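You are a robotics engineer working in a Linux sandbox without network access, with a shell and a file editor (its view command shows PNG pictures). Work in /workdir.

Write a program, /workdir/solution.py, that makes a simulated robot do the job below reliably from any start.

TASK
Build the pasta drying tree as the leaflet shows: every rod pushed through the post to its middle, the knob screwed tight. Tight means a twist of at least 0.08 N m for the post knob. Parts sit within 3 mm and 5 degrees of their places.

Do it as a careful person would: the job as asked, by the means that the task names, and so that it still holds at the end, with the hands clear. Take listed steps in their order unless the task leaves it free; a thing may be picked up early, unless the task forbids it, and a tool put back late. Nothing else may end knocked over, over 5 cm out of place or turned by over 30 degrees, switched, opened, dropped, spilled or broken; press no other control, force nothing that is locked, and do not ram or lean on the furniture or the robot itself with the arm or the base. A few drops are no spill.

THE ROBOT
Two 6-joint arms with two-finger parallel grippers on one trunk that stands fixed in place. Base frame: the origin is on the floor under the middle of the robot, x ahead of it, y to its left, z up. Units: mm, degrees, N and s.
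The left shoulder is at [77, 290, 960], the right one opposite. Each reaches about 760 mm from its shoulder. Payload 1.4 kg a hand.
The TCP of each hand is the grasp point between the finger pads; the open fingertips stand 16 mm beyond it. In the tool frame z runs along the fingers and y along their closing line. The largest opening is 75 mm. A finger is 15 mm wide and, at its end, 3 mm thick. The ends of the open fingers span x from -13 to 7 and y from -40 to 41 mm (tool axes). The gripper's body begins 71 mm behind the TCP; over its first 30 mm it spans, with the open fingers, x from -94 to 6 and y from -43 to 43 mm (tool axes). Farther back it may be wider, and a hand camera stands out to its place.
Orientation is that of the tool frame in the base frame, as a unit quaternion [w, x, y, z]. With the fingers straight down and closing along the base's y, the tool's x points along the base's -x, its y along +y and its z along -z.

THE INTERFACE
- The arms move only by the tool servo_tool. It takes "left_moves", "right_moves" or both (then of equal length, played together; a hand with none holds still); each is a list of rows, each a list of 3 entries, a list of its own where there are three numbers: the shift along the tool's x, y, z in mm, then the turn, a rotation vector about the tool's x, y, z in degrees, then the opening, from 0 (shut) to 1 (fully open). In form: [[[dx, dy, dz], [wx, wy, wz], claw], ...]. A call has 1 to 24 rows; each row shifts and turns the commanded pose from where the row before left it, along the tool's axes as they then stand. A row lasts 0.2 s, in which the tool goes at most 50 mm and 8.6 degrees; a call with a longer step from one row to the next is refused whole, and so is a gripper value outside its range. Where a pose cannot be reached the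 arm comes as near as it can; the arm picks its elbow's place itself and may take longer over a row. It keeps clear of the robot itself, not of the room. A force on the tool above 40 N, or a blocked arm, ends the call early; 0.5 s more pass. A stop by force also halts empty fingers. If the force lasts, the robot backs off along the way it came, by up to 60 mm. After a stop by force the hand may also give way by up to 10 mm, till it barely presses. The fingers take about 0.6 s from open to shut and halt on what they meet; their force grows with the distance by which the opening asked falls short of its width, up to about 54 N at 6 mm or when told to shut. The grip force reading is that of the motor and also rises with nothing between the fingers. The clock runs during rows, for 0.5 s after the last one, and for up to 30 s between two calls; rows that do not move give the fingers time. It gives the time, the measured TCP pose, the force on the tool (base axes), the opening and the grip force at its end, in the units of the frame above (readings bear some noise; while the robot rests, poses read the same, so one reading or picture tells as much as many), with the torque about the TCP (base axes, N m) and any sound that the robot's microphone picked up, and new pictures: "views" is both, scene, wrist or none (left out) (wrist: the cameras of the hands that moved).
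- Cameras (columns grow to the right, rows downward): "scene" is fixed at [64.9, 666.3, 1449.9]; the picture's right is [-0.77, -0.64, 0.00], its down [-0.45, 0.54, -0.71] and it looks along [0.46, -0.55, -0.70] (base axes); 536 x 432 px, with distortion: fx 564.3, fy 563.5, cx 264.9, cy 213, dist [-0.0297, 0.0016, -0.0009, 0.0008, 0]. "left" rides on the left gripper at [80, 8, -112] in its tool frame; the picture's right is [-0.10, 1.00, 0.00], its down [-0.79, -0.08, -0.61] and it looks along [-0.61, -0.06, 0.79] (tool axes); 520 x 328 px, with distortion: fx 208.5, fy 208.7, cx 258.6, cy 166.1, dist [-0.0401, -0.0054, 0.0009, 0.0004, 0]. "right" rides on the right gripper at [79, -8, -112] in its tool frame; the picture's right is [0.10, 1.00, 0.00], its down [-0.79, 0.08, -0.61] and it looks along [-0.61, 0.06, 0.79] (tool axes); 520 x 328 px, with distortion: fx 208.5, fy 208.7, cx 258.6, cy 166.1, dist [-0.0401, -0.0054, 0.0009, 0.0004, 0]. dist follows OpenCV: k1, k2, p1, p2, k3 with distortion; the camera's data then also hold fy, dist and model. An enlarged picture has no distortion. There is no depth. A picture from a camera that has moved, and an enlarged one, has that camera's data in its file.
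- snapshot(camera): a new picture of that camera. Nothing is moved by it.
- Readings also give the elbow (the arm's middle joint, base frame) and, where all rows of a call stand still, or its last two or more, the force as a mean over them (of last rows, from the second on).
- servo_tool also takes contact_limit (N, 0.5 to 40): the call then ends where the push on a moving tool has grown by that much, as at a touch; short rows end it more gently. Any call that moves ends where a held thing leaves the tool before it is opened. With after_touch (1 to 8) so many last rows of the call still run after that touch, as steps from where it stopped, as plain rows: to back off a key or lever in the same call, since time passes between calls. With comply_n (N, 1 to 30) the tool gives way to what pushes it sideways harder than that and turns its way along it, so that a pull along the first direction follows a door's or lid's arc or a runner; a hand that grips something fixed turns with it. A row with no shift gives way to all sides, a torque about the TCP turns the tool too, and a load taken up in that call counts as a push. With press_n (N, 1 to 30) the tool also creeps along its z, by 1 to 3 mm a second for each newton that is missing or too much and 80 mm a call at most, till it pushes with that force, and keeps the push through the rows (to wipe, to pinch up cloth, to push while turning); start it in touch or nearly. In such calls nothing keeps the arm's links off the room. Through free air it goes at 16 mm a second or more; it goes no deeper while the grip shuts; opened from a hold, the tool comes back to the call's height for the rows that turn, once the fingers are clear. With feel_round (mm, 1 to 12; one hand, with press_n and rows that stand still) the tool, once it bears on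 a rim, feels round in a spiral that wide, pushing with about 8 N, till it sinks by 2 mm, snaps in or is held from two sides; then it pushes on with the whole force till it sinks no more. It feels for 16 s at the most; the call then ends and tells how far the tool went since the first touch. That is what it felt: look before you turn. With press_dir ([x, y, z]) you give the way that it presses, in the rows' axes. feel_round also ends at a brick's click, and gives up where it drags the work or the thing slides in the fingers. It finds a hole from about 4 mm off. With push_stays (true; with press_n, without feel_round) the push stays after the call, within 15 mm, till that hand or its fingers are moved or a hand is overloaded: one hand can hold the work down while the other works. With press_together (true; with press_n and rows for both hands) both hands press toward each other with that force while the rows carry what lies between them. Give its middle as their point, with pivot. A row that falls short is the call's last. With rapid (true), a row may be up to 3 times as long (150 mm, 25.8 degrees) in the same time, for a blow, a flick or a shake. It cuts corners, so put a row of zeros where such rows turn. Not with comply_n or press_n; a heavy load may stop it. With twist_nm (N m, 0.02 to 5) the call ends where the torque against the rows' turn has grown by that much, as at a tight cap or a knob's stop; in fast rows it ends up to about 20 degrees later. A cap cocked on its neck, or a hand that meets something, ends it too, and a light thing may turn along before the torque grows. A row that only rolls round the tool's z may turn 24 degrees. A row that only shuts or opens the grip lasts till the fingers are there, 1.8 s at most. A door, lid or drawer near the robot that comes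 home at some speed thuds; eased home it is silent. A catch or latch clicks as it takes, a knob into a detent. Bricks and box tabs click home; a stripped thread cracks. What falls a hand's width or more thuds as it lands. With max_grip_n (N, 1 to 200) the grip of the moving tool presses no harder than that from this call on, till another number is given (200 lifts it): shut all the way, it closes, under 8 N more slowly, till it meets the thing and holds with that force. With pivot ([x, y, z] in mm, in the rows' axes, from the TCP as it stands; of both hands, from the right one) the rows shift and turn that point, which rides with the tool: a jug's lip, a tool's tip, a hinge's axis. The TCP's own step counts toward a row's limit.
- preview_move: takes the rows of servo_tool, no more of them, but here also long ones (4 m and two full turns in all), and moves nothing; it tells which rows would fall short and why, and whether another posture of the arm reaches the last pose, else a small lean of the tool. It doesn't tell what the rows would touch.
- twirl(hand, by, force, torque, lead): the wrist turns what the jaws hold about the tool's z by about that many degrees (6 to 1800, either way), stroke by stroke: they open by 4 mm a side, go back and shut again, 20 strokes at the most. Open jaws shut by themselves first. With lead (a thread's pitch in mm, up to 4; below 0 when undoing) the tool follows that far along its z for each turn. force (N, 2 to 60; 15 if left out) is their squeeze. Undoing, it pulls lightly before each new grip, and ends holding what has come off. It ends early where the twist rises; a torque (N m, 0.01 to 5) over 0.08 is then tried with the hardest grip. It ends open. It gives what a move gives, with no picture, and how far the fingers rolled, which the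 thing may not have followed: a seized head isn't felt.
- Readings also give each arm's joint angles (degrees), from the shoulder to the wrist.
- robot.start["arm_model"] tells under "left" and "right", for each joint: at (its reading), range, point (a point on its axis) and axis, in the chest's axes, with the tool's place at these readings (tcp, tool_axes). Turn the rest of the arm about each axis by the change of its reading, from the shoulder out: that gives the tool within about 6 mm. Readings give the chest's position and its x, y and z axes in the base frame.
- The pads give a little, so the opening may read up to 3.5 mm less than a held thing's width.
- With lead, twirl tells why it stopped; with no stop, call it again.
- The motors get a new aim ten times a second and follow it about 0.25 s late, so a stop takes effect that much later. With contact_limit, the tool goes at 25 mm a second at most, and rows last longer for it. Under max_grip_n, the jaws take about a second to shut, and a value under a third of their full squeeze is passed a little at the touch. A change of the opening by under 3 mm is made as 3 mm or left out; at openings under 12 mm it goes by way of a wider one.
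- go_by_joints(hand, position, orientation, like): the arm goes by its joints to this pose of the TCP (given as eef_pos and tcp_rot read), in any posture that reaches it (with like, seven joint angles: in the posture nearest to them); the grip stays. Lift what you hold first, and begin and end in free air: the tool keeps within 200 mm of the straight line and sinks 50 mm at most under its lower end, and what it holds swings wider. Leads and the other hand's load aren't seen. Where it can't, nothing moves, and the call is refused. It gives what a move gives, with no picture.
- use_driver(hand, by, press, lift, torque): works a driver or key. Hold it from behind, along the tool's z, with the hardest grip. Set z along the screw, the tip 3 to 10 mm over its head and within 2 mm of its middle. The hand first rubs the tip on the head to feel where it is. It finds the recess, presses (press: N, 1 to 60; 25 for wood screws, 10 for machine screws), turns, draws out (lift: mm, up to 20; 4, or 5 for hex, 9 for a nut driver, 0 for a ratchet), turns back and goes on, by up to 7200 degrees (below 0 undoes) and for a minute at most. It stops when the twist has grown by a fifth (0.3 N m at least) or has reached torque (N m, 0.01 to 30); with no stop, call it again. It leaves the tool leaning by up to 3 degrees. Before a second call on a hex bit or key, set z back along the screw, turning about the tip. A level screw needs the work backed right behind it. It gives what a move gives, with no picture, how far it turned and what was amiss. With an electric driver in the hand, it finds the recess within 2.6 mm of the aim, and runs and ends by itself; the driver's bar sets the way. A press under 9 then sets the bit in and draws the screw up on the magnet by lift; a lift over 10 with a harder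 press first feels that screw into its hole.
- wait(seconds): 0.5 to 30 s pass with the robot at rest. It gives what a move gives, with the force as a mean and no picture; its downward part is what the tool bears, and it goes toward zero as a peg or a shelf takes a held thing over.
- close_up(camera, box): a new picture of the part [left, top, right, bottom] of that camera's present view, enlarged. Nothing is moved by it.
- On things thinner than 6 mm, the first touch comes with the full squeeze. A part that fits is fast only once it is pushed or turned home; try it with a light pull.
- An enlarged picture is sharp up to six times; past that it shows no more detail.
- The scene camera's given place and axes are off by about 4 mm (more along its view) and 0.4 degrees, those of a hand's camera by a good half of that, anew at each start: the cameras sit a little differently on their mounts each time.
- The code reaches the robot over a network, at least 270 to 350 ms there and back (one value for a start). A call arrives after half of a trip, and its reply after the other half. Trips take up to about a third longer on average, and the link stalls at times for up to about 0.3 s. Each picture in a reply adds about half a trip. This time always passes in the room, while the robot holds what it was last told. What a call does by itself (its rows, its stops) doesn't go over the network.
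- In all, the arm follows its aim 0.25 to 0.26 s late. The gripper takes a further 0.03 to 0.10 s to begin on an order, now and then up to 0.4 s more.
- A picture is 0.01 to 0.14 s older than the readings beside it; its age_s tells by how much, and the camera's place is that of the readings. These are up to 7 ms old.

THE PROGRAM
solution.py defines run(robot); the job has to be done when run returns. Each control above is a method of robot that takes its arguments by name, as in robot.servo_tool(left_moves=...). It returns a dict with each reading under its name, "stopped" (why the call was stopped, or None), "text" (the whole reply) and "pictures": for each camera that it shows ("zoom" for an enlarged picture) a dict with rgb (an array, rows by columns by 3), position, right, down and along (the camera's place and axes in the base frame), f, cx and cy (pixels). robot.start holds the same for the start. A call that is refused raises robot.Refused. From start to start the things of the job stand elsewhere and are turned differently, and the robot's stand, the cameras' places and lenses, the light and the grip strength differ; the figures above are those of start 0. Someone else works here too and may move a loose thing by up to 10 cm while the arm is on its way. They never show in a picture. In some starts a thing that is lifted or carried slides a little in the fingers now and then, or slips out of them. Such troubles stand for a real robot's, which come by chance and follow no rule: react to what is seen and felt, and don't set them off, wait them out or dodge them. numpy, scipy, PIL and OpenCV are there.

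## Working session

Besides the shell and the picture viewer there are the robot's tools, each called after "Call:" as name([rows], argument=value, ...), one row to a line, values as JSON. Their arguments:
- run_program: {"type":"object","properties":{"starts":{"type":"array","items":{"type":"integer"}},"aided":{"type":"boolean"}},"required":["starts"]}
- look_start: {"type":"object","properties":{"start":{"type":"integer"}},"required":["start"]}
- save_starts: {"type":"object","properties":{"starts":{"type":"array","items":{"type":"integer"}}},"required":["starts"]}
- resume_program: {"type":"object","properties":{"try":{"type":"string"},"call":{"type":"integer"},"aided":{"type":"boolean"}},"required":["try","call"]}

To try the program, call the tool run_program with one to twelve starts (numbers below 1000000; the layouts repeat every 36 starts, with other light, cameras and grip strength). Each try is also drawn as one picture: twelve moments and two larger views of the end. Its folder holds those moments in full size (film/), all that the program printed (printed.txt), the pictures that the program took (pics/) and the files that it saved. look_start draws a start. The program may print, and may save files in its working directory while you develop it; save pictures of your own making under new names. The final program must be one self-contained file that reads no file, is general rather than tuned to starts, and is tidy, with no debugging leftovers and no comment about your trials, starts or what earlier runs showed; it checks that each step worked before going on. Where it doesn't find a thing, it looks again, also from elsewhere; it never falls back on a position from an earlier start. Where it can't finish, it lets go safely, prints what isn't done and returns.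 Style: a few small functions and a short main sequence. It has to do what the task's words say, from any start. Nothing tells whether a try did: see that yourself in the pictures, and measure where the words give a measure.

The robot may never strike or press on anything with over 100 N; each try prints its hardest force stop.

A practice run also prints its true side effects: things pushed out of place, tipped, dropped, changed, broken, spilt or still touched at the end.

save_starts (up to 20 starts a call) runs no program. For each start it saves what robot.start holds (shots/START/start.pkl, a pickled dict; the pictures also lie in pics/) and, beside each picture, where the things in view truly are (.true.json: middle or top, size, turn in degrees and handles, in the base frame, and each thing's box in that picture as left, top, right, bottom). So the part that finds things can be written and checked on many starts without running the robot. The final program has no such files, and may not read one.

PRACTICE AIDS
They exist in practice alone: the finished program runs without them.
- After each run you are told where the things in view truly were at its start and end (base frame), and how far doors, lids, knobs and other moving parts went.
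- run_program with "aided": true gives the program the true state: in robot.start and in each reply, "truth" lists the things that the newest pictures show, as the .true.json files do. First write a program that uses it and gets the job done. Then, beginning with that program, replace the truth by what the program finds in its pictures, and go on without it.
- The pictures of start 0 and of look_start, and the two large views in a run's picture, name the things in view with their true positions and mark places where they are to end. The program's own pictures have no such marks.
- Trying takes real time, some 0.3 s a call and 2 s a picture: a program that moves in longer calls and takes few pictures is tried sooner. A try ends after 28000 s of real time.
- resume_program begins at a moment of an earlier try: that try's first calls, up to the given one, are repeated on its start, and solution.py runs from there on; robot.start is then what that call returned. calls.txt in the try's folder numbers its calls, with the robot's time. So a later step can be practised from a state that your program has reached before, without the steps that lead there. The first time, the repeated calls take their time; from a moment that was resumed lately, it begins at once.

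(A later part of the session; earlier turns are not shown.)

View /workdir/pics/a.png

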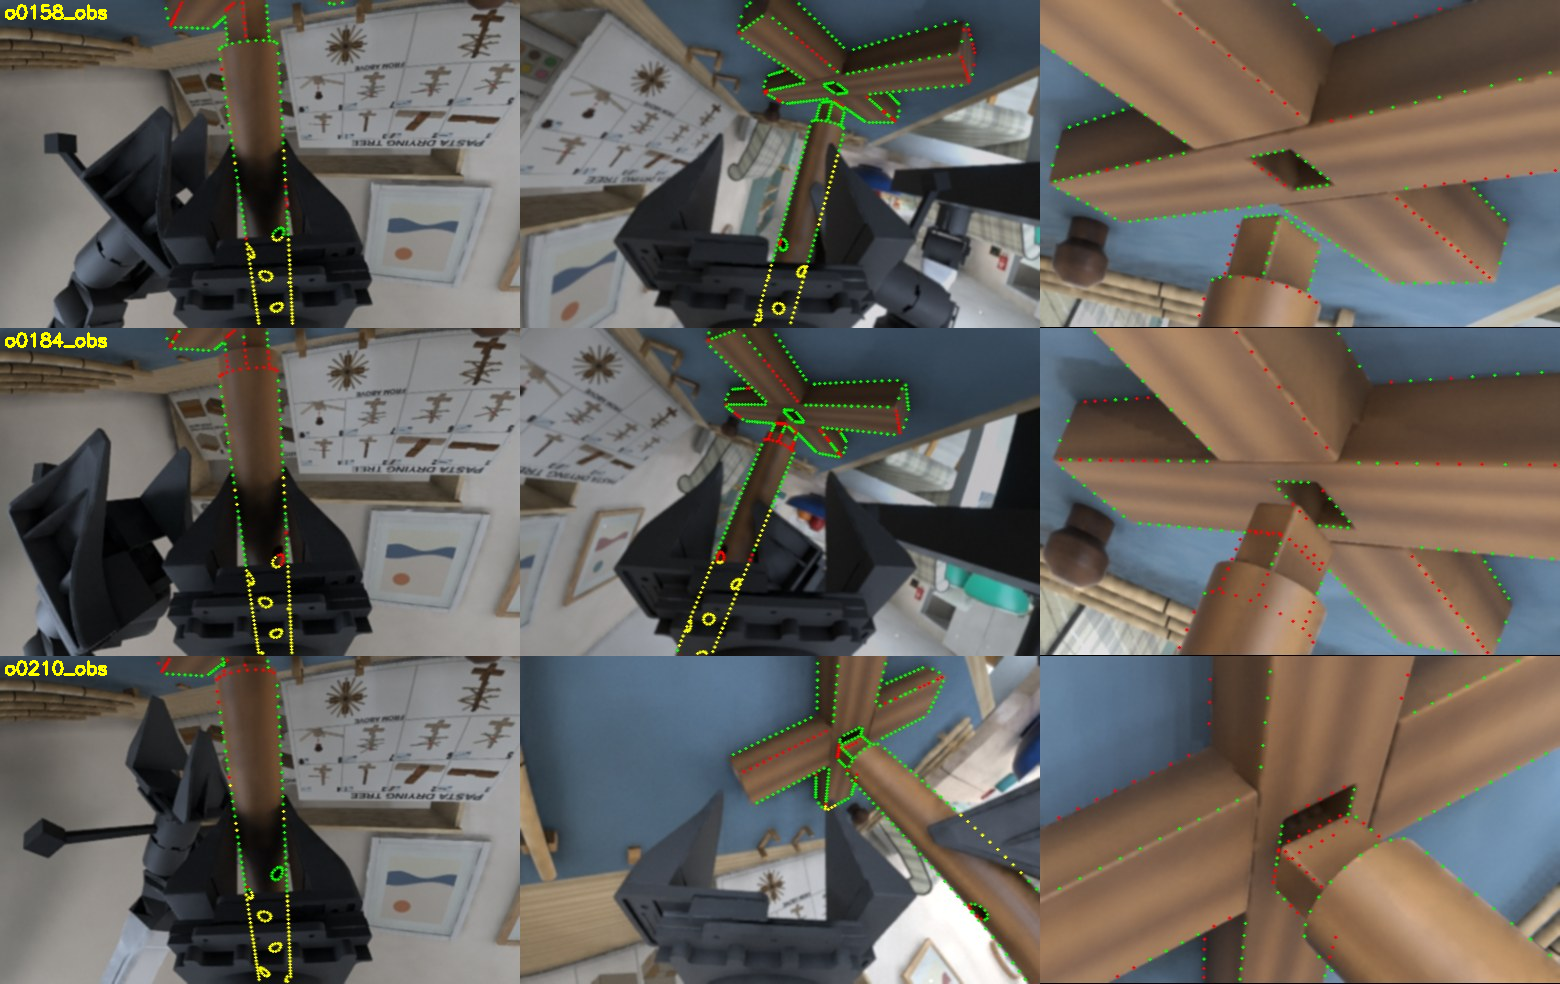

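```bash
cd /workdir; ls; wc -l src/*; ls dev; ls runs 2>/dev/null | tail -5
```

```text
dev
old
pics
runs
shots
solution.py
src
start0
survey.py
   297 src/m1_geom.py
   235 src/m2_vision.py
   238 src/m3_arm.py
   391 src/m4_cell.py
   147 src/m5_see.py
   294 src/m6_hands.py
   577 src/m7_steps.py
  2179 total
base0.py
bench.py
c1.py
cal.py
cal5.pkl
draw.py
dry.py
e1.py
e10.py
e11.py
e12.py
e13.py
e14.py
e15.py
e16.py
e17.py
e18.py
e19.py
e2.py
e20.py
e3.py
e4.py
e5.py
e6.py
e7.py
e8.py
e9.py
ed.py
f1.py
f2.py
f3.py
g1.py
g2.py
g3.py
g4.py
g5.py
h1.py
h2.py
h3.py
h4.py
h5.py
h6.py
h7.py
h8.py
h9.py
harness.py
jumps.py
kin.py
kn.py
lg.sh
lib.py
meas.py
mk.sh
offs.py
offs2.py
plot.py
rod1.py
see.py
srch.py
t1.py
t10.py
t11.py
t12.py
t13.py
t14.py
t15.py
t16.py
t17.py
t18.py
t19.py
t2.py
t20.py
t21.py
t22.py
t23.py
t24.py
t25.py
t26.py
t27.py
t3.py
t4.py
t5.py
t6.py
t7.py
t8.py
t9.py
util.py
vis0.py
038_start2
038_start5
038_start6
038_start8
038_start9
```

```bash
cd /workdir; cat src/m5_see.py
```

```text
# ---------------------------------------------------------------- keeping track of parts

ARM_DOUBT = np.array([2.5, 2.5, 2.5, .5, .5, .5])


def freedom(thing):
    """The frame in which an arm or a part may be off, by how much as a rule, and by how much after a mishap."""
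    if isinstance(thing, Arm):
        return thing.tool, thing.doubt * ARM_DOUBT, thing.doubt * ARM_DOUBT * 1.5
    if isinstance(thing.on, Arm):
        return np.eye(4), (1.5, .6, 1.5, 1.2, 1.5, .8), (6, .5, 6, 3, 6, 1)
    if thing.on:
        on_axis = shift(*-thing.lies[:2, 3], 0) @ thing.lies
        return on_axis, (.3, .3, 3, 1, 1, 0), (0, 0, 12, 0, 0, 0)
    if thing.pushed:
        return shift(thing.lies[:3, 3]), (.8, .8, .5, 1.5, 1.5, 1), (4, 4, 1, 2, 2, 3)
    if thing.askew:
        return shift(thing.lies[:3, 3]), (2.5, 2.5, 2.5, 2, 2, 2), (10, 10, 5, 5, 5, 5)
    return shift(thing.lies[:3, 3]), (2.5, 2.5, 0, 0, 0, 2), (14, 14, 0, 0, 0, 6)


def displaced(thing, state, v):
    pivot = freedom(thing)[0]
    return pivot @ twist(v) @ inv(pivot) @ state


def unhidden(cell, part):
    """A part's outline without what the other parts hide."""
    balls = np.vstack([NOTHING] + [carried(p.pose, p.balls) for p in cell.parts if p is not part and p.known])
    balls = carried(inv(part.pose), balls[balls[:, 2] > apply(part.pose, part.balls[:, :3])[:, 2].min() - 30])
    balls = balls[cdist(balls[:, :3], part.balls[:, :3]).min(1) < 160]

    def shape(eye):
        outline = part.shape(eye)
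        outline = outline[outline[:, 7] > 0]
        filled = (outline[:, 6] == DARK) & (cdist(outline[:, :3], balls[:, :3]) < balls[:, 3] + 1).any(1)
        return only(outline, ~filled & ~behind_balls(outline[:, :3], eye, balls))
    return shape


def fit_state(views, start, shapes, reaches):
    """Fits the poses of some arms and parts to the views; start has each one's pose on what bears it."""
    arms, pivots = [thing for thing in start if isinstance(thing, Arm)], [freedom(thing)[0] for thing in start]
    chains = [(pivot, inv(pivot) @ state) for pivot, state in zip(pivots, start.values())]
    fixed = {part.on: frame_of(part.on) for part in shapes}
    as_taken = [(arm, arm.tool, [view for view in views if view.arm is arm]) for arm in arms]

    def state(x):
        return {thing: a @ twist(v) @ b for thing, (a, b), v in zip(start, chains, x.reshape(-1, 6))}

    def model(x):
        poses = state(x)
        for part in shapes:
            poses[part] = poses.get(part.on, fixed[part.on]) @ poses[part]
        return [(tool @ inv(poses[arm]) @ poses[part], shapes[part], *own)
                for arm, tool, own in as_taken for part in shapes]

    fit = Fit(views, model, np.ravel([freedom(thing)[1] for thing in start]), reaches)
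    fit.state, fit.pairs = state(fit.x), list(itertools.product(arms, shapes))
    fit.things = model(fit.x) #dev
    return fit


def weak(fit):
    """The arms and parts whose outlines lie badly on the pictures."""
    supports = [fit.support(k) for k in range(len(fit.pairs))]
    return [thing for pair, (found, shown) in zip(fit.pairs, supports) if found < .6 * shown - 2 for thing in pair]


def needed(cell, part, shown, before, after):
    """How many edge points have to bear out a part; for a loose one the more, the farther it seems to have gone."""
    if part.on or cell.feet.on is part:
        return .45 * shown - 4
    jump = sum(norm((after[thing] - before[thing])[:3, 3]) for thing in before if thing is part or thing in cell.arms)
    return shown * (.52 + .2 * ramp(jump, 10, 20))


def observe(cell, views, *parts, guesses=()):
    """Measures parts (bearers first) and the arms that took the views; guesses are other places for the parts.

    Gives the doubt that remains of each part's pose."""
    for view in views:
        view.pose = view.arm.camera_at(view.q_read)
    shapes = {part: unhidden(cell, part) for part in parts}
    start = {**{view.arm: view.arm.tool for view in views}, **{part: part.lies for part in parts}}
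    wide, coarse = [view for view in views if view.zoom < 1.01], (7, 4, 2)
    fits = [fit_state(wide, {**start, **guess}, shapes, coarse) for guess in [{}, *guesses]]
    best = max(fits, key=lambda fit: fit.score)
    scores = [int(f.score) for f in fits] #dev
    for _ in range(24):
        if suspects := weak(best):
            thing = suspects[cell.random.integers(len(suspects))]
            guess = {thing: displaced(thing, start[thing], cell.random.normal(0, freedom(thing)[2]))}
            fit = fit_state(wide, {**best.state, **guess}, shapes, coarse)
            best = fit if fit.score > best.score + 4 else best
            scores.append(int(fit.score)) #dev
    fit = fit_state(views, best.state, shapes, (2.5, 1.5, .8))
    noted(views, fit, start, scores) #dev
    for part in parts:
        found, shown = fit.support(*[k for k, (_, other) in enumerate(fit.pairs) if part in (other, other.on)])
        part.misses = part.misses + 1 if found < needed(cell, part, shown, start, fit.state) or fit.count < 12 else 0
        if part.misses:
            raise Missing(part)
    for thing, pose in fit.state.items():
        if isinstance(thing, Arm):
            thing.base, thing.doubt = pose @ inv(thing.tool) @ thing.base, .03
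        elif isinstance(thing.on, Part):
            thing.lies = thing.lies @ shift(0, 0, (inv(thing.lies) @ pose)[2, 3])
        else:
            thing.lies = pose
    return np.sqrt(np.diag(inv(fit.information))).reshape(-1, 6)[-len(parts):]


def viewpoints(cell, eye, marks, wanted, keep_out, margin):
    """Poses from which a hand's camera sees the marks from about one of the wanted directions, best first."""
    options, wanted, focus = [], unit(np.array(wanted, float)), marks.mean(0)
    hiding = eye.partner.bulk()
    for _ in range(3000):
        ideal = wanted[cell.random.integers(len(wanted))]
        way, far = unit(ideal + cell.random.normal(0, cell.random.uniform(.1, .7), 3)), cell.random.uniform(125, 320)
        camera = (frame(focus + far * way, cell.random.normal(size=3), -way)
                  @ turn(Y, cell.random.uniform(-28, 28)) @ turn(X, -20))
        q = eye.ik(camera @ inv(eye.camera))
        if eye.slack(q) > 4:
            hidden = behind_balls(marks, camera[:3, 3], hiding).mean()
            options.append((6 * norm(way - ideal) + 6 * hidden + far / 50 + norm((q - eye.q) * TRAVEL) / 150, q))
    obstacles = np.vstack([cell.things(), hiding, keep_out])
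    for _, q in sorted(options, key=lambda option: option[0]):
        if cell.clearance(eye, q, obstacles)[0] > margin:
            yield eye.fk(q)


def watch(cell, arm, tools, opening, place, wanted, keep_out):
    """Takes the other hand's camera to where it sees a place while this hand goes through these poses."""
    eye, q = arm.partner, [arm.ik(backed(tool, d)) for tool in tools for d in (0, CLEAR)]
    keep_out = np.vstack([keep_out] + [arm.balls(q, opening) for q in q if np.isfinite(q).all()])
    for margin in (22, 22, 18, 18, 14, 14):
        for pose in itertools.islice(viewpoints(cell, eye, round_about(place, 12), wanted, keep_out, margin), 4):
            with contextlib.suppress(Trouble):
                return cell.travel(eye, pose)
    raise Trouble(f"the {eye.name} hand finds no place to look from")


def round_about(point, size):
    return point + size * np.vstack([np.eye(3), -np.eye(3)])
```

```bash
cd /workdir; cat src/m6_hands.py
```

```text
# ---------------------------------------------------------------- picking and placing

# A goal lists the poses that a held part has to go through: where it is wanted, a free one before that, and more.
Plan = collections.namedtuple("Plan", "merit arm grasp goal pose", defaults=[None] * 4)


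def best_of(plans):
    return max(plans, key=lambda plan: plan.merit, default=Plan(-99))


def alike(cell, part, pose):
    """The poses in which a part looks the same as in this one."""
    if part in cell.rods:
        return [frame(pose[:3, 3], -Z, end * pose[:3, 2]) @ turn(Z, a) for a, end in grid((0, 22, -22), (1, -1))]
    return [pose @ turn(Z, a) for a in range(0, 360, 15 if part is cell.knob else 180)]


def goals_over(cell, part, place):
    """The goals for a part that is to be lowered onto a place."""
    return [[pose, lifted(pose, 47)] for pose in alike(cell, part, place)]


def gripped(cell, part, pose):
    """The pose for which a lying part is gripped: a foot that leans on an edge is taken as if it lay level."""
    return pose @ turn(X, -heading(pose[2, 2:0:-1])) if part in (cell.lower, cell.cross) else pose


def raised(tool):
    """Where a tool goes with what it has picked up: upward, and out from under the trunk."""
    return shift(max(0, 230 - tool[0, 3]), 0, 50) @ tool


def uses_of(cell, part, grasps, goals):
    """For each arm and grasp that can serve one of the goals, the plan that does so best."""
    def plan(arm, grasp, goal):
        tools = [pose @ grasp for pose in goal]
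        clear = [backed(tool, CLEAR) for tool in tools[:2]]
        merit = cell.merit(arm, tools + clear, obstacles, part.opening)
        if merit > 0:
            load = carried(inv(grasp), part.balls)
            merit = min(merit, cell.merit(arm, [tools[1], clear[1]], obstacles, part.opening, load))
        return Plan(merit, arm, grasp, goal)

    obstacles = cell.things(part)
    holds = [(part.on, inv(part.lies))] if isinstance(part.on, Arm) else itertools.product(cell.arms, grasps)
    uses = [best_of(plan(arm, grasp, goal) for goal in goals) for arm, grasp in holds]
    return [use for use in uses if use.merit > 0]


def best_pick(cell, part, place, uses):
    """The one of these uses for which the part is best picked up at a place."""
    if isinstance(part.on, Arm):
        return best_of(uses)
    obstacles, plans = cell.things(part), []
    for use, pose in itertools.product(uses, alike(cell, part, place)):
        tool = gripped(cell, part, pose) @ use.grasp
        ease = cell.merit(use.arm, [tool, backed(tool, 60), raised(tool)], obstacles, part.opening)
        plans.append(use._replace(merit=.9 * min(ease, use.merit) + .1 * max(ease, use.merit), pose=pose))
    return best_of(plans)


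def pickable(cell, part, grasps, arms):
    """The grasps with which one of these arms can take a part where it lies."""
    return [g for g in grasps if best_pick(cell, part, part.pose, [Plan(99, arm, g) for arm in arms]).merit > 0]


def prospect(cell, part, uses):
    """How well a part can be put to one of the uses; below zero if it has to be laid anew for that."""
    merit = best_pick(cell, part, part.pose, uses).merit
    if merit > 0:
        return merit
    arms = [arm for arm in cell.arms if pickable(cell, part, part.grasps, [arm])]
    return max((min(use.merit, 20) - (25 if use.arm in arms else 60) for use in uses), default=-99)


def gripping(arm):
    return -5 < arm.width - arm.holds.width < 7


def aslant(part):
    """Whether a part is held by its corners, which is good enough only to lay it down."""
    return isinstance(part.on, Arm) and part.on.width > part.width + 2.5


def see_held(cell, arm):
    check_grip(arm)
    if not aslant(arm.holds):
        observe(cell, [arm.look()], arm.holds)


def check_grip(arm):
    if not gripping(arm):
        raise Trouble(f"the {arm.holds.name} is not in the hand")


def pick(cell, part, plan):
    def tool():
        pose = gripped(cell, part, part.pose) @ plan.grasp
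        tips = apply(pose, grid((-10, 5), (-part.opening / 2, part.opening / 2), [16]))
        return lifted(pose, max(0, BOARD_Z + 1.5 - tips[:, 2].min()))

    arm = plan.arm
    part.put(plan.pose)
    cell.park(arm.partner)
    arm.opening = part.opening
    cell.travel(arm, backed(tool(), 60))
    observe(cell, [arm.look()], part)
    arm.glide(backed(tool(), 24))
    observe(cell, [arm.look()], part)
    arm.glide(tool(), step=5)
    arm.settle(tool(), 2)
    arm.set_fingers(0, max_grip_n=part.grip)
    astray = untwist(inv(arm.tool) @ part.pose @ plan.grasp) * [1, 0, 1, 0, 1, 0]     # the fingers centre it
    part.put(arm.tool @ twist(astray) @ inv(plan.grasp), arm)
    check_grip(arm)
    arm.way_out = raised(arm.tool)
    arm.glide(lifted(arm.tool, 15), arm.way_out, step=8)
    see_held(cell, arm)


def put_down(cell, part, place):
    arm = part.on
    cell.travel(arm, lifted(place, 45) @ inv(part.lies))
    see_held(cell, arm)
    arm.glide(lifted(place, 12) @ inv(part.lies), lifted(place, -3) @ inv(part.lies), step=4)
    check_grip(arm)
    part.put(shift((part.pose - place)[:3, 3] * [1, 1, 0]) @ place)
    arm.set_fingers(part.opening)
    arm.glide(backed(arm.tool, CLEAR))
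    observe(cell, [arm.look()], part)


def free_places(cell, part, keep_clear):
    """Places on the board where a part would lie clear of the other things, each with the room round it."""
    obstacles = np.vstack([cell.things(part), keep_clear])
    for x, y, yaw, spin in cell.random.uniform((-150, -170, -180, -45), (100, 250, 180, 45), (3000, 4)):
        place = cell.board @ shift(x, y, 0) @ turn(Z, yaw) @ part.resting
        if part is cell.post:
            place = place @ turn(Z, heading(part.pose[2, :2]) + spin)
        balls = carried(place, part.balls)
        x, y, _ = apply(inv(cell.board), balls[:, :3]).T
        if -152 < x.min() and x.max() < 104 and -175 < y.min() and y.max() < 255:
            if (room := gap(balls, obstacles)) > 18:
                yield place, room


def set_aside(cell, part, keep_clear, uses=()):
    """Lays a part down elsewhere, if possible where it can be picked up for one of the uses."""
    held = isinstance(part.on, Arm)
    with supposing(part, part.pose):
        places = [(min(20, best_pick(cell, part, place, uses).merit) + min(room, 60) / 4, place)
                  for place, room in itertools.islice(free_places(cell, part, keep_clear), 60 if len(uses) > 20 else 300)]
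    grasps, plans = pickable(cell, part, part.grasps, cell.arms), []
    for worth, place in sorted(places, key=lambda option: -option[0]):
        goals = goals_over(cell, part, place)[:None if held else 1]
        plan = best_pick(cell, part, part.pose, uses_of(cell, part, grasps, goals))
        if plan.merit > 0:
            plans.append(plan._replace(merit=min(plan.merit, 20) + worth))
        if len(plans) == 8:
            break
    if not plans:
        raise Trouble(f"the {part.name} cannot be moved")
    if not held:
        pick(cell, part, best_of(plans))
    put_down(cell, part, best_of(plans).goal[0])


def round_the_tree(cell):
    return np.array([[*cell.site[:3, 3], 130]])


def make_way(cell, part, grasps, goals):
    """Moves the knob if that is what keeps a part from its goals, else lays the part itself anew."""
    if part is not cell.knob and not part.on:
        with supposing(cell.knob, None):
            plan = best_pick(cell, part, part.pose, uses_of(cell, part, grasps, goals))
        if plan.merit > 0:
            hand = plan.arm.balls(plan.arm.ik(plan.pose @ plan.grasp))
            return set_aside(cell, cell.knob, np.vstack([round_the_tree(cell), hand]))
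    with supposing(part, part.pose):
        uses = uses_of(cell, part, grasps, goals)
    set_aside(cell, part, round_the_tree(cell) if part is cell.knob else NOTHING, uses)


def fetch(cell, part, grasps, goals):
    """Takes a part so that it can be brought to one of the goals, and gives that goal."""
    for arm in cell.arms:
        if arm.holds and arm.holds is not part:
            set_aside(cell, arm.holds, round_the_tree(cell))
    for _ in range(4):
        plan = best_pick(cell, part, part.pose, uses_of(cell, part, grasps, goals))
        log('fetch', part.name, plan.arm and plan.arm.name, round(plan.merit, 1), plan.arm and untwist(plan.grasp)) #dev
        if plan.merit > 0 and not isinstance(part.on, Arm):
            pick(cell, part, plan)
        if plan.merit > 0 and not aslant(part):
            return plan.goal
        make_way(cell, part, grasps, goals)
    raise Trouble(f"the {part.name} cannot be brought to its place")


# ---------------------------------------------------------------- fitting parts together

class Joint:
    """A held part whose nose has to go into a mouth on another part; both have their z along that way."""

    def __init__(self, cell, part, nose, base, goal, depth):
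        self.cell, self.part, self.nose, self.base, self.goal, self.depth = cell, part, nose, base, goal, depth
        self.arm, self.eye = part.on, part.on.partner
        self.mouth_on_base = inv(base.pose) @ backed(goal[0] @ nose, depth)

    @property
    def mouth(self):
        return self.base.pose @ self.mouth_on_base

    @property
    def error(self):
        return untwist(inv(self.mouth) @ self.part.pose @ self.nose)

    def tool_at(self, depth, lean=np.eye(4)):
        return self.mouth @ lean @ shift(0, 0, depth) @ inv(self.part.lies @ self.nose)

    def station_eye(self, ways):
        """Takes the other hand's camera to where it sees the mouth from one of these directions."""
        watch(self.cell, self.arm, [pose @ inv(self.part.lies) for pose in self.goal], self.part.opening,
              apply(self.mouth, [0, 0, -8]), ways, carried(self.goal[0], self.part.balls))

    def see(self, guesses=()):
        check_grip(self.arm)
        views = [self.arm.look(), self.eye.look(), self.eye.look(round_about(self.mouth[:3, 3], 45))]
        observe(self.cell, views, self.base, self.part, guesses=guesses)
        log('   joint', self.error, self.arm.force) #dev

    def line_up(self, gap, tolerance, lean=np.eye(4)):
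        """Brings the nose squarely before the mouth."""
        arm = self.arm
        run_up = arm.run_up(self.tool_at(-gap - 12, lean), self.tool_at(-gap, lean))
        lags = [untwist(inv(arm.tool) @ arm.wanted)]
        for k in range(16):
            spare = 0 if k and norm(self.error[:2]) < 3 else 3
            arm.close_in(self.tool_at(-gap - spare, lean) @ twist(np.mean(lags[-3:], 0)), run_up)
            lags.append(untwist(inv(arm.tool) @ arm.wanted))
            log('   by readings', self.error) #dev
            if not spare and norm(self.error[:2]) < tolerance + .05 * k:
                self.see()
                if norm(self.error[:2]) < tolerance + .05 * k:
                    return
        raise Trouble(f"the {self.part.name} cannot be lined up")

    def seat(self, play):
        """Feels the way into the mouth, which takes hold after some play, and presses the part home lightly."""
        arm, way, stalls = self.arm, self.mouth[:3, 2], 0
        arm.glide(shift(way * (play + 7 - self.error[2])) @ arm.wanted, step=2)
        self.see()
        before = play + .5
        while self.error[2] < self.depth - 1.2:
            depth, entered = self.error[2], self.error[2] > play + 2
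            if depth > before + 1.5:
                wriggle = [self.tool_at(min(depth + 8, self.depth + 1), turn(Z, a)) for a in (0, 1.5, -1.5, 0)]
            elif (stalls := stalls + 1) > 3:
                raise Trouble(f"the {self.part.name} does not go in")
            else:
                arm.press = (self.part.lies @ self.nose)[:3, 3], (2.5 if entered else 1.2) * way
                wriggle = [self.tool_at(depth + 3, shift(stalls * ray) @ turn(Z, 2.5 * ray[0]))
                           for ray in [0 * Z, *circle(6), 0 * Z]]
            arm.glide(*wriggle, step=2 if arm.press else 4)
            arm.press, before = None, depth
            self.see()
        arm.glide(self.tool_at(self.depth + 2), step=2)

    def let_go(self):
        self.part.put(self.mouth @ shift(0, 0, self.error[2]) @ inv(self.nose), self.base)
        self.arm.set_fingers(self.part.opening)


def slot_in(cell, part, grasps, base, home, nose, depth, play=0):
    """Fetches a part and lowers it into its place on the base; gives the pose in which it then sits."""
    goal = fetch(cell, part, grasps, goals_over(cell, part, base.pose @ home))
    joint = Joint(cell, part, shift(0, 0, nose) @ turn(X, 180), base, goal, depth)
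    cell.travel(joint.arm, joint.tool_at(-22))
    own_sight = level((joint.mouth - joint.arm.tool @ joint.arm.camera)[:3, 3])
    corners = [(base.pose @ turn(Z, a))[:3, 0] for a in (45, 135, 225, 315)]
    joint.station_eye([corner + .6 * Z for corner in corners if abs(corner @ own_sight) < .85])
    joint.see()
    joint.line_up(2, .8)
    joint.seat(play)
    joint.let_go()
    joint.arm.glide(backed(joint.arm.tool, CLEAR))
    observe(cell, [joint.arm.look(), joint.eye.look()], base, part)
    log('   seated', joint.error) #dev
    if abs(joint.error[2] - depth) > 2:
        raise Trouble(f"the {part.name} does not sit in its place")
    return joint.mouth @ shift(0, 0, depth) @ inv(joint.nose)
```

```bash
cd /workdir; cat src/m4_cell.py
```

```text
# ---------------------------------------------------------------- the work place

FOOT = dict(
    balls=np.vstack([chain([-100, y, 0], [100, y, 0], 14) for y in (-10, 10)]),
    weight=1.5, width=44, opening=62, grip=200, resting=shift(0, 0, 12), plan=(1, 18),
    grasps=[shift(45, 0, 9) @ turn(Z, flip) @ turn(Y, 180 - lean) for flip, lean in grid((0, 180), (0, 15, 30, -15))])
FEET = dict(FOOT, balls=np.vstack([FOOT["balls"], carried(turn(Z, 90), FOOT["balls"])]), grasps=[])
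POST = dict(
    balls=np.vstack([grid([0], [0], np.arange(12, POST_TOP, 12), [POST_R + 1]), grid((-4, 4), [0], (-14, -4), [14])]),
    weight=2.1, width=36, opening=50, grip=200, resting=frame([-134, 0, 18], Z, X), plan=(1, 20),
    grasps=[turn(Z, round_) @ hand_pose([0, 0, height], 180, lean) @ shift(0, 0, -8)
            for height, lean in ((68, 17), (68, 23), (130, 0), (190, 10)) for round_ in range(-90, 90, 4)])
ROD = dict(
    balls=chain([0, 0, -136], [0, 0, 136], 6),
    weight=.15, width=10, opening=28, grip=20, resting=frame([0, 0, 6], -Z, X), plan=(2, 10),
    grasps=[shift(0, 0, 80) @ turn(Y, 90 + lean) @ turn(Z, 180) @ shift(0, 0, -7) for lean in (-15, 0, 15, 30)])
BALL = dict(
    balls=np.array([[0, 0, 8, 14], [0, 0, 24, 18.]]),
    weight=.15, width=34, opening=54, grip=15, resting=np.eye(4), plan=(1, 22),
    grasps=[hand_pose([0, 0, 24], 0, pitch) for pitch in (42, 65, 90, 120, 135)])


class Part:
    """A part of the kit: its outline, the balls that fill it, and where it was last seen."""

    def __init__(self, name, shape, balls, weight, width, opening, grip, resting, plan, grasps):
        self.name, self.shape, self.balls, self.weight = name, shape, balls, weight
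        self.width, self.opening, self.grip = width, opening, grip
        self.resting = resting                  # its pose when it lies on the board
        self.plan = plan                        # its colour class and its height when it lies
        self.grasps = grasps                    # the tool's poses in its frame
        self.lies, self.on = None, None         # its pose on what bears it: a hand, another part or nothing
        self.askew = False                      # whether its height and tilt are open to doubt
        self.misses = 0                         # how many times running it was not seen where it should be
        self.pushed = False                     # whether a hand may be tipping it
        self.last_hold = None                   # for a rod in the post: the arm that put it there, and its grasp

    @property
    def known(self):
        return self.lies is not None and (not isinstance(self.on, Part) or self.on.known)

    @property
    def pose(self):
        return frame_of(self.on) @ self.lies

    def put(self, pose, on=None):
        self.askew &= on is None
        if isinstance(self.on, Arm):
            self.on.holds = None
        if isinstance(on, Arm):
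            on.holds = self
        self.lies, self.on = None if pose is None else inv(frame_of(on)) @ pose, on


@contextlib.contextmanager
def supposing(part, pose):
    """Lets a part count as lying there, or nowhere, for the sake of a plan."""
    lies, on = part.lies, part.on
    part.lies, part.on = pose, None
    try:
        yield
    finally:
        part.lies, part.on = lies, on


def frame_of(thing):
    return np.eye(4) if thing is None else thing.tool if isinstance(thing, Arm) else thing.pose


NOTHING = np.zeros((0, 4))
TRAVEL = np.array([1, 1, 1, .6, .6, .5])        # how much each joint counts toward a way's length


def gap(a, b):
    return (cdist(a[:, :3], b[:, :3]) - a[:, 3:] - b[:, 3]).min(initial=999)


class Cell:
    """The robot, the board and the parts."""

    def __init__(self, robot):
        self.robot = robot
        self.arms = self.left, self.right = Arm(robot, "left"), Arm(robot, "right")
        self.left.partner, self.right.partner = self.right, self.left
        self.lower = Part("lower foot", lambda eye: foot_shape(eye, True), **FOOT)
        self.cross = Part("cross foot", lambda eye: foot_shape(eye, False), **FOOT)
        self.feet = Part("pair of feet", feet_shape, **FEET)
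        self.post = Part("post", post_shape, **POST)
        self.knob = Part("knob", knob_shape, **BALL)
        self.rods = [Part("rod", rod_shape, **ROD) for _ in RACK]
        self.parts = [self.lower, self.cross, self.post, self.knob] + self.rods
        self.board, self.site = None, None      # site: where the lower foot is to lie
        self.random = np.random.default_rng(0)

    def things(self, *ignore):
        """The balls of all parts that are in no hand."""
        return np.vstack([NOTHING] + [carried(p.pose, p.balls) for p in self.parts
                                      if p.known and not isinstance(p.on, Arm) and p not in ignore])

    def clearance(self, arm, q, obstacles, opening=None, load=NOTHING):
        """How far the arm and its load are from everything else, for each row of joint angles."""
        balls = arm.balls(np.atleast_2d(q), opening, load)
        upper, links = len(UPPER_ARM), len(UPPER_ARM) + len(FOREARM) + len(WRIST)
        hand = balls.shape[1] - len(load)
        (x, y, z), r = np.moveaxis(apply(inv(self.board), balls[..., :3]), -1, 0), balls[..., 3]
        board, leaflet = z + 6, 210 + .3 * z - x
        wall, side_table = np.maximum(y + 416, -280 - x), np.maximum(480 - y, z - 220)
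        trunk = np.hypot(np.maximum(balls[..., 0] - 175, 0), np.maximum(np.abs(balls[..., 2] - 832) - 34, 0))
        room = np.min([board, wall, side_table, leaflet, trunk], 0) - r
        room[:, links:] = np.minimum(room, balls[..., 0] - r - 120)[:, links:]     # a hand stays before the shoulders
        return np.array([min(near, gap(b, obstacles), gap(b[links:], b[:upper]), gap(b[hand:], b[:links]))
                         for b, near in zip(balls, room[:, upper:].min(1))])

    def route(self, arm, goal, margin=22):
        """Stations on a free way to these joint angles. Near its ends the way may be as tight as they are."""
        start, obstacles = arm.q, np.vstack([self.things(), arm.partner.bulk()])

        def room(q):
            return self.clearance(arm, q, obstacles, load=arm.load)

        def free(qs):
            need = np.minimum(margin, np.min([c + .6 * np.abs(qs - q).max(1) for q, c in tight], 0))
            return all((room(qs[k::4]) >= need[k::4]).all() for k in range(min(4, len(qs))))

        def joined(a, b):
            return free(np.linspace(a, b, int(norm((a - b) * TRAVEL) / 2) + 4))

        def nearest(ways, q):
            return min(ways, key=lambda way: norm((way[-1] - q) * TRAVEL))

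        def shortened(way):
            ahead = next(k for k in range(len(way) - 1, 0, -1) if k == 1 or joined(way[0], way[k]))
            return [way[ahead]] + (shortened(way[ahead:]) if ahead < len(way) - 1 else [])

        tight = [(q, min(margin, room(q)[0] - 2)) for q in (start, goal)]
        if joined(start, goal):
            return [goal]
        out, home = [[start]], [[goal]]         # ways that lead away from either end
        for k in range(1200):
            aim = start + self.random.random() * (goal - start) + self.random.normal(0, min(40, 10 + k / 6), 6)
            ways = (out, home)[k % 2]
            way = nearest(ways, aim)
            via = way[-1] + (aim - way[-1]) * min(1, 18 / norm((aim - way[-1]) * TRAVEL))
            if arm.slack(via) > 3 and joined(way[-1], via):
                ways.append(way + [via])
                first, second = nearest(out, via), nearest(home, via)
                if joined(first[-1], second[-1]):
                    return shortened(first + second[::-1])
        if margin > 15:
            return self.route(arm, goal, 13)
        raise Trouble(f"no free way for the {arm.name} arm")

    def travel(self, arm, pose):
        """Takes the tool to a pose round all obstacles."""
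        arm.base, arm.way_out = arm.usual_base, None
        goal = arm.ik(pose)
        if arm.slack(goal) < 0 or self.clearance(arm, goal, self.things())[0] < -4:
            raise Trouble(f"out of the {arm.name} arm's reach")
        arm.sweep(*self.route(arm, goal))
        arm.confirm()
        arm.way_out, arm.doubt = pose, 1

    def parking(self, arm):
        y = np.clip(310 * arm.side, self.board[1, 3] - 310, self.board[1, 3] + 410)
        return hand_pose([255, y, 1015], -15 * arm.side, 76)

    def park(self, arm, partner_may_yield=True):
        try:
            if norm(untwist(inv(self.parking(arm)) @ arm.tool)) > 25:
                self.travel(arm, self.parking(arm))
        except Trouble:
            if not partner_may_yield:
                raise
            self.park(arm.partner, False)
            self.park(arm, False)

    def parked(self, arm):
        """The room that a parked arm takes, with some to spare."""
        return arm.balls(arm.ik(self.parking(arm)), FULL_OPEN) + [0, 0, 0, 20]

    def merit(self, arm, poses, obstacles, opening, load=NOTHING):
        """How comfortably the arm takes all these poses beside its parked partner; below zero where it cannot."""
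        q = list(itertools.takewhile(lambda q: arm.slack(q) > 2, map(arm.ik, poses)))
        if len(q) < len(poses):
            return -99
        obstacles = np.vstack([obstacles, self.parked(arm.partner)])
        slack, room = arm.slack(np.array(q)).min(), self.clearance(arm, q, obstacles, opening, load).min()
        return min(slack - 3, 2 * room + 4, 8 + min(slack, 25) / 2 + min(room, 12))


# ---------------------------------------------------------------- the first look round

SURVEY = [(290, 270, 1000, 0, 90, 0), (360, 170, 980, -100, 90, 40), (380, 120, 890, -40, 50, 100),
          (330, 220, 890, -60, 50, -40), (400, 100, 890, -10, 60, 0),
          (390, 40, 910, -40, 90, -70), (350, 90, 920, -80, 100, -60), (270, 80, 960, 10, 50, 110)]


def find_mount(arm, views):
    """How far the camera sits from its given place, by where the open fingers show in its pictures."""
    own = [copy.copy(view) for view in views if view.arm is arm]
    for view in own:
        view.pose = arm.camera_as_read
    fit = Fit(own, lambda x: [(inv(shift(x)), fingers_shape)], [3, 3, 3], (6, 3.5, 2, 1))
    return fit.x if fit.share > .7 else np.zeros(3)


def calibrate(cell, sightings, mounts):
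    """Fits each arm's joint offsets, base and camera mount, and the board's place, to sightings of the board."""
    expected = np.ravel([np.r_[np.zeros(9), mount, np.zeros(3)] for mount in mounts])
    spread = np.array([.7, .7, .7, 3, 3, 3, 15, 15, 4, .5, .5, 1, .3, .3, .3] * 2)
    usual = [arm.ik(hand_pose([380, 250 * arm.side, 800], 0, 90)) for arm in cell.arms]
    terms = []
    for view, fit in sightings:
        seen = inv(view.pose) @ fit.poses[0]
        wobble = np.array([untwist(inv(seen) @ twist(d) @ seen) for d in np.diag([.7, .7, .7, .15, .15, .15])])
        terms.append((view, inv(seen), np.linalg.cholesky(inv(2 * inv(fit.information) + wobble.T @ wobble))))

    def misfit(x):
        astray = []
        for arm, own, q in zip(cell.arms, x[:30].reshape(2, 15), usual):
            arm.offset, arm.camera = own[:6], twist(own[9:]) @ arm.camera_as_read
            arm.base = arm.usual_base = shift(own[6:9]) @ arm.base_as_read
            astray += list((arm.fk(q + arm.offset) - arm.fk(q))[:3, 3] + own[6:9])
        cell.board = shift(x[30], x[31], BOARD_Z) @ turn(Z, x[32])
        errors = np.array([untwist(unseen @ inv(view.arm.camera_at(view.q_read)) @ cell.board) @ weight
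                           for view, unseen, weight in terms])
        errors /= (1 + (errors ** 2).sum(1, keepdims=True) / 30) ** .35
        return np.r_[errors.ravel(), (x[:30] - expected) / spread, np.array(astray) / 3]

    misfit(least_squares(misfit, np.r_[expected, cell.board[:2, 3], 0], x_scale="jac", max_nfev=30).x)


def calibrate_on(cell, views):
    """Calibrates in rounds, for each makes the board easier to find; then poses the views by the board."""
    def sighted(view, reaches):
        fit = fit_board(view, cell.board, reaches) if reaches else None
        return fit if fit and fit.share > .5 else sight_board(view, cell.board)

    mounts = [find_mount(arm, views) for arm in cell.arms]
    for needed, reaches in ((1, None), (2, (16, 9, 4.5, 2)), (3, (9, 4.5, 2)), (4, (4.5, 2, 2))):
        sightings = [(view, fit) for view in views if (fit := sighted(view, reaches))]
        log('sightings', [(v.arm.name[0], round(float(f.share), 2)) for v, f in sightings]) #dev
        if min(sum(view.arm is arm for view, _ in sightings) for arm in cell.arms) < needed:
            raise Trouble("the board was not found")
        seen = {view: inv(fit.poses[0]) @ view.pose for view, fit in sightings}
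        calibrate(cell, sightings, mounts)
        for view in views:
            view.pose = view.arm.camera_at(view.q_read)
    for view, pose in seen.items():
        view.pose = cell.board @ pose


def look_round(cell, stops):
    """Pictures of the board from several sides, by both hands."""
    views = []
    for arm in cell.arms:
        cell.park(arm.partner)
        for x, y, z, azimuth, pitch, roll in stops:
            pose = hand_pose([x, y * arm.side, z], azimuth * arm.side, pitch, roll * arm.side)
            with contextlib.suppress(Trouble):
                if not cell.rods[0].known or cell.merit(arm, [pose], cell.things(), FULL_OPEN) > 18:
                    cell.travel(arm, pose)
                    views.append(arm.look())
    cell.park(cell.right)
    return views


SURE = .56      # how well the pictures must bear out a pose


def fit_part(part, views, guess, spread, reaches):
    return Fit(views, lambda x: [(guess @ twist(x), part.shape)], spread, reaches)


def attitudes(cell, part):
    """The ways in which a part may lie at a place where it shows from above."""
    if part is cell.post:
        return [turn(Z, end) @ part.resting @ turn(Z, spin) for end, spin in grid((0, 180), (0, 45, 90, 135))]
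    if part is cell.knob:
        return [part.resting] + [shift(0, 0, 17) @ turn(Z, a) @ turn(Y, 78) @ shift(0, 0, -20) for a in range(0, 360, 45)]
    if part in cell.rods:
        return [part.resting] + [shift(0, 0, 12) @ turn(Y, tilt) @ part.resting for tilt in (0, 6, -6)]
    return [part.resting @ turn(X, tilt) for tilt in (0, 22, -22)]


def likely_places(cell, views, part, floor):
    """Places on that level where the pictures agree on a part's colour, and a map of that agreement."""
    colour, height = part.plan
    plans = np.array([plan_view(view, floor + height) for view in views])
    x, y, _ = apply(inv(cell.board), MAP).T
    back, front, side = (168, -160, 396) if part in cell.rods else (185, -290, 470)    # the table is as pale as a rod
    within = (x > front) & (x < back) & (np.abs(y) < side)
    plan = (plans[..., colour].sum(0) / (plans.sum((0, 3)) + .5)) ** 2 * within.reshape(plans.shape[1:3])
    balls = carried(part.resting, part.balls)

    def template(x, y):
        outside = (cdist(np.column_stack([x, y]), balls[:, :2]) - balls[:, 3]).min(1)
        return ((outside < -1) - .6 * ((outside > 2) & (outside < 11)))[:, None]

    extent = CELL * int(np.abs(balls[:, :2]).max() / CELL + 9)
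    places = best_matches(plan[..., None], template, extent, [0] if part is cell.knob else np.arange(-90, 90, 4), 3)
    return [shift(floor * Z) @ place for place in places], plan.ravel()


def search(cell, views, part):
    """How well the pictures bear out the likeliest pose of a lying part anywhere on the table, and that pose."""
    def judged(place, attitude):
        guess = place @ attitude
        filled = plan[cdist(apply(guess, part.balls[:, :3])[:, :2], MAP[:, :2]).argmin(1)].mean()
        if filled < .2 or gap(carried(guess, part.balls), known) < -12:
            return 0, guess
        pose = Fit(views, lambda x: [(place @ twist(x) @ attitude, part.shape)], [8, 8, 3, 0, 0, 4], (9, 6, 4)).poses[0]
        pose = fit_part(part, views, pose, [4] * 6, (6, 4, 2)).poses[0]
        fits = [fit_part(part, [view], pose, [2, 2, 2, .5, .5, .5], (3, 2)) for view in views]
        shown = [fit.shows.sum() for fit in fits]
        return sum(fit.count for fit in fits) / (sum(shown) + max(*shown, 50)) * ramp(filled, .1, .4), pose

    known, found = cell.things(part, cell.feet.on if part is cell.feet else None), []
    views = [view.without(known[known[:, 2] < BOARD_Z + 50]) for view in views]
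    for floor in (BOARD_Z, TABLE_Z):
        places, plan = likely_places(cell, views, part, floor)
        for attitude in attitudes(cell, part):
            if all(worth < SURE + .08 for worth, _ in found):
                found += [judged(place, attitude) for place in places]
    log('    candidates', part.name, len(views), np.sort([int(100 * w) for w, _ in found])[::-1][:8]) #dev
    worth, pose = max(found, key=lambda option: option[0])
    if part in cell.rods:
        fits = [fit_part(part, views, backed(pose, d), [3, 3, 8, 2, 2, 1], (6, 4, 2)) for d in range(-80, 81, 8)]
        pose = max(fits, key=lambda fit: fit.score).poses[0]
    return worth, pose


def note_found(cell, part, pose):
    """Notes where a part lies; flat on the board or on the table, if it nearly does."""
    on_board = (np.abs(apply(inv(cell.board) @ pose, part.balls[:, :3])[:, :2]) < (170, 400)).all(1).any()
    flat = frame([*pose[:2, 3], (BOARD_Z if on_board else TABLE_Z) + part.resting[2, 3]], pose[:3, 0],
                 Z if part.resting[2, 2] > .5 else level(pose[:3, 2]))
    part.askew = np.abs(untwist(inv(flat) @ pose)).max() > 5
    part.put(pose if part.askew else flat)


def look_closely(cell, part, pose):
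    """Pictures from several sides of a place where a part seems to lie."""
    views, place = [], apply(pose, part.balls[:, :3].mean(0))
    with supposing(part, pose):
        for eye in cell.arms:
            for way in ((-1, 0, 1), (0, eye.side, 1)):
                with contextlib.suppress(Trouble):
                    cell.park(eye.partner)
                    watch(cell, eye.partner, [], 0, place, [way], carried(pose, part.balls) + [0, 0, 0, 30])
                    views.append(eye.look())
    return views


def find(cell, parts, views=()):
    """Finds lying parts; looks closely at what may be one, and from more sides while some are missing."""
    views, parts = list(views), list(parts)
    for stops in ([], SURVEY[:4], SURVEY[4:], [np.add(stop, [-30, 60, 40, 0, 0, 0]) for stop in SURVEY]):
        views += look_round(cell, stops) if stops else []
        while parts and views:
            (worth, pose), part = max(((search(cell, views, part), part) for part in parts), key=lambda o: o[0][0])
            if .15 < worth < SURE + .08:
                log('look closely', part.name, untwist(pose), round(worth, 2)) #dev
                close = look_closely(cell, part, pose)
                views += close
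                worth, pose = max((search(cell, some, part) for some in (close, views) if some), key=lambda o: o[0])
            if worth < SURE:
                log('search fails', part.name, untwist(pose), round(worth, 2)) #dev
                break
            note_found(cell, part, pose)
            log('search', part.name, untwist(pose), round(worth, 2), part.askew, truth(part)) #dev
            parts.remove(part)
        if not parts:
            return
    raise Trouble(f"the {parts[0].name} was not found")


def survey(cell):
    """Finds the board and all parts, and calibrates both arms on the way."""
    pictures = cell.robot.start["pictures"].values()
    first = [sight_board(View(p, camera_pose(p), white_balance(p["rgb"]))) for p in pictures]
    places = [fit.poses[0][:2, 3] for fit in first if fit]
    cell.board = shift(*(np.median(places, 0) if places else (400, 0)), BOARD_Z)
    views = look_round(cell, SURVEY)
    calibrate_on(cell, views)
    cell.post.put(cell.board @ CRADLE)
    for rod, place in zip(cell.rods, RACK):
        rod.put(cell.board @ place)
    find(cell, [cell.lower, cell.cross, cell.knob], views)
```

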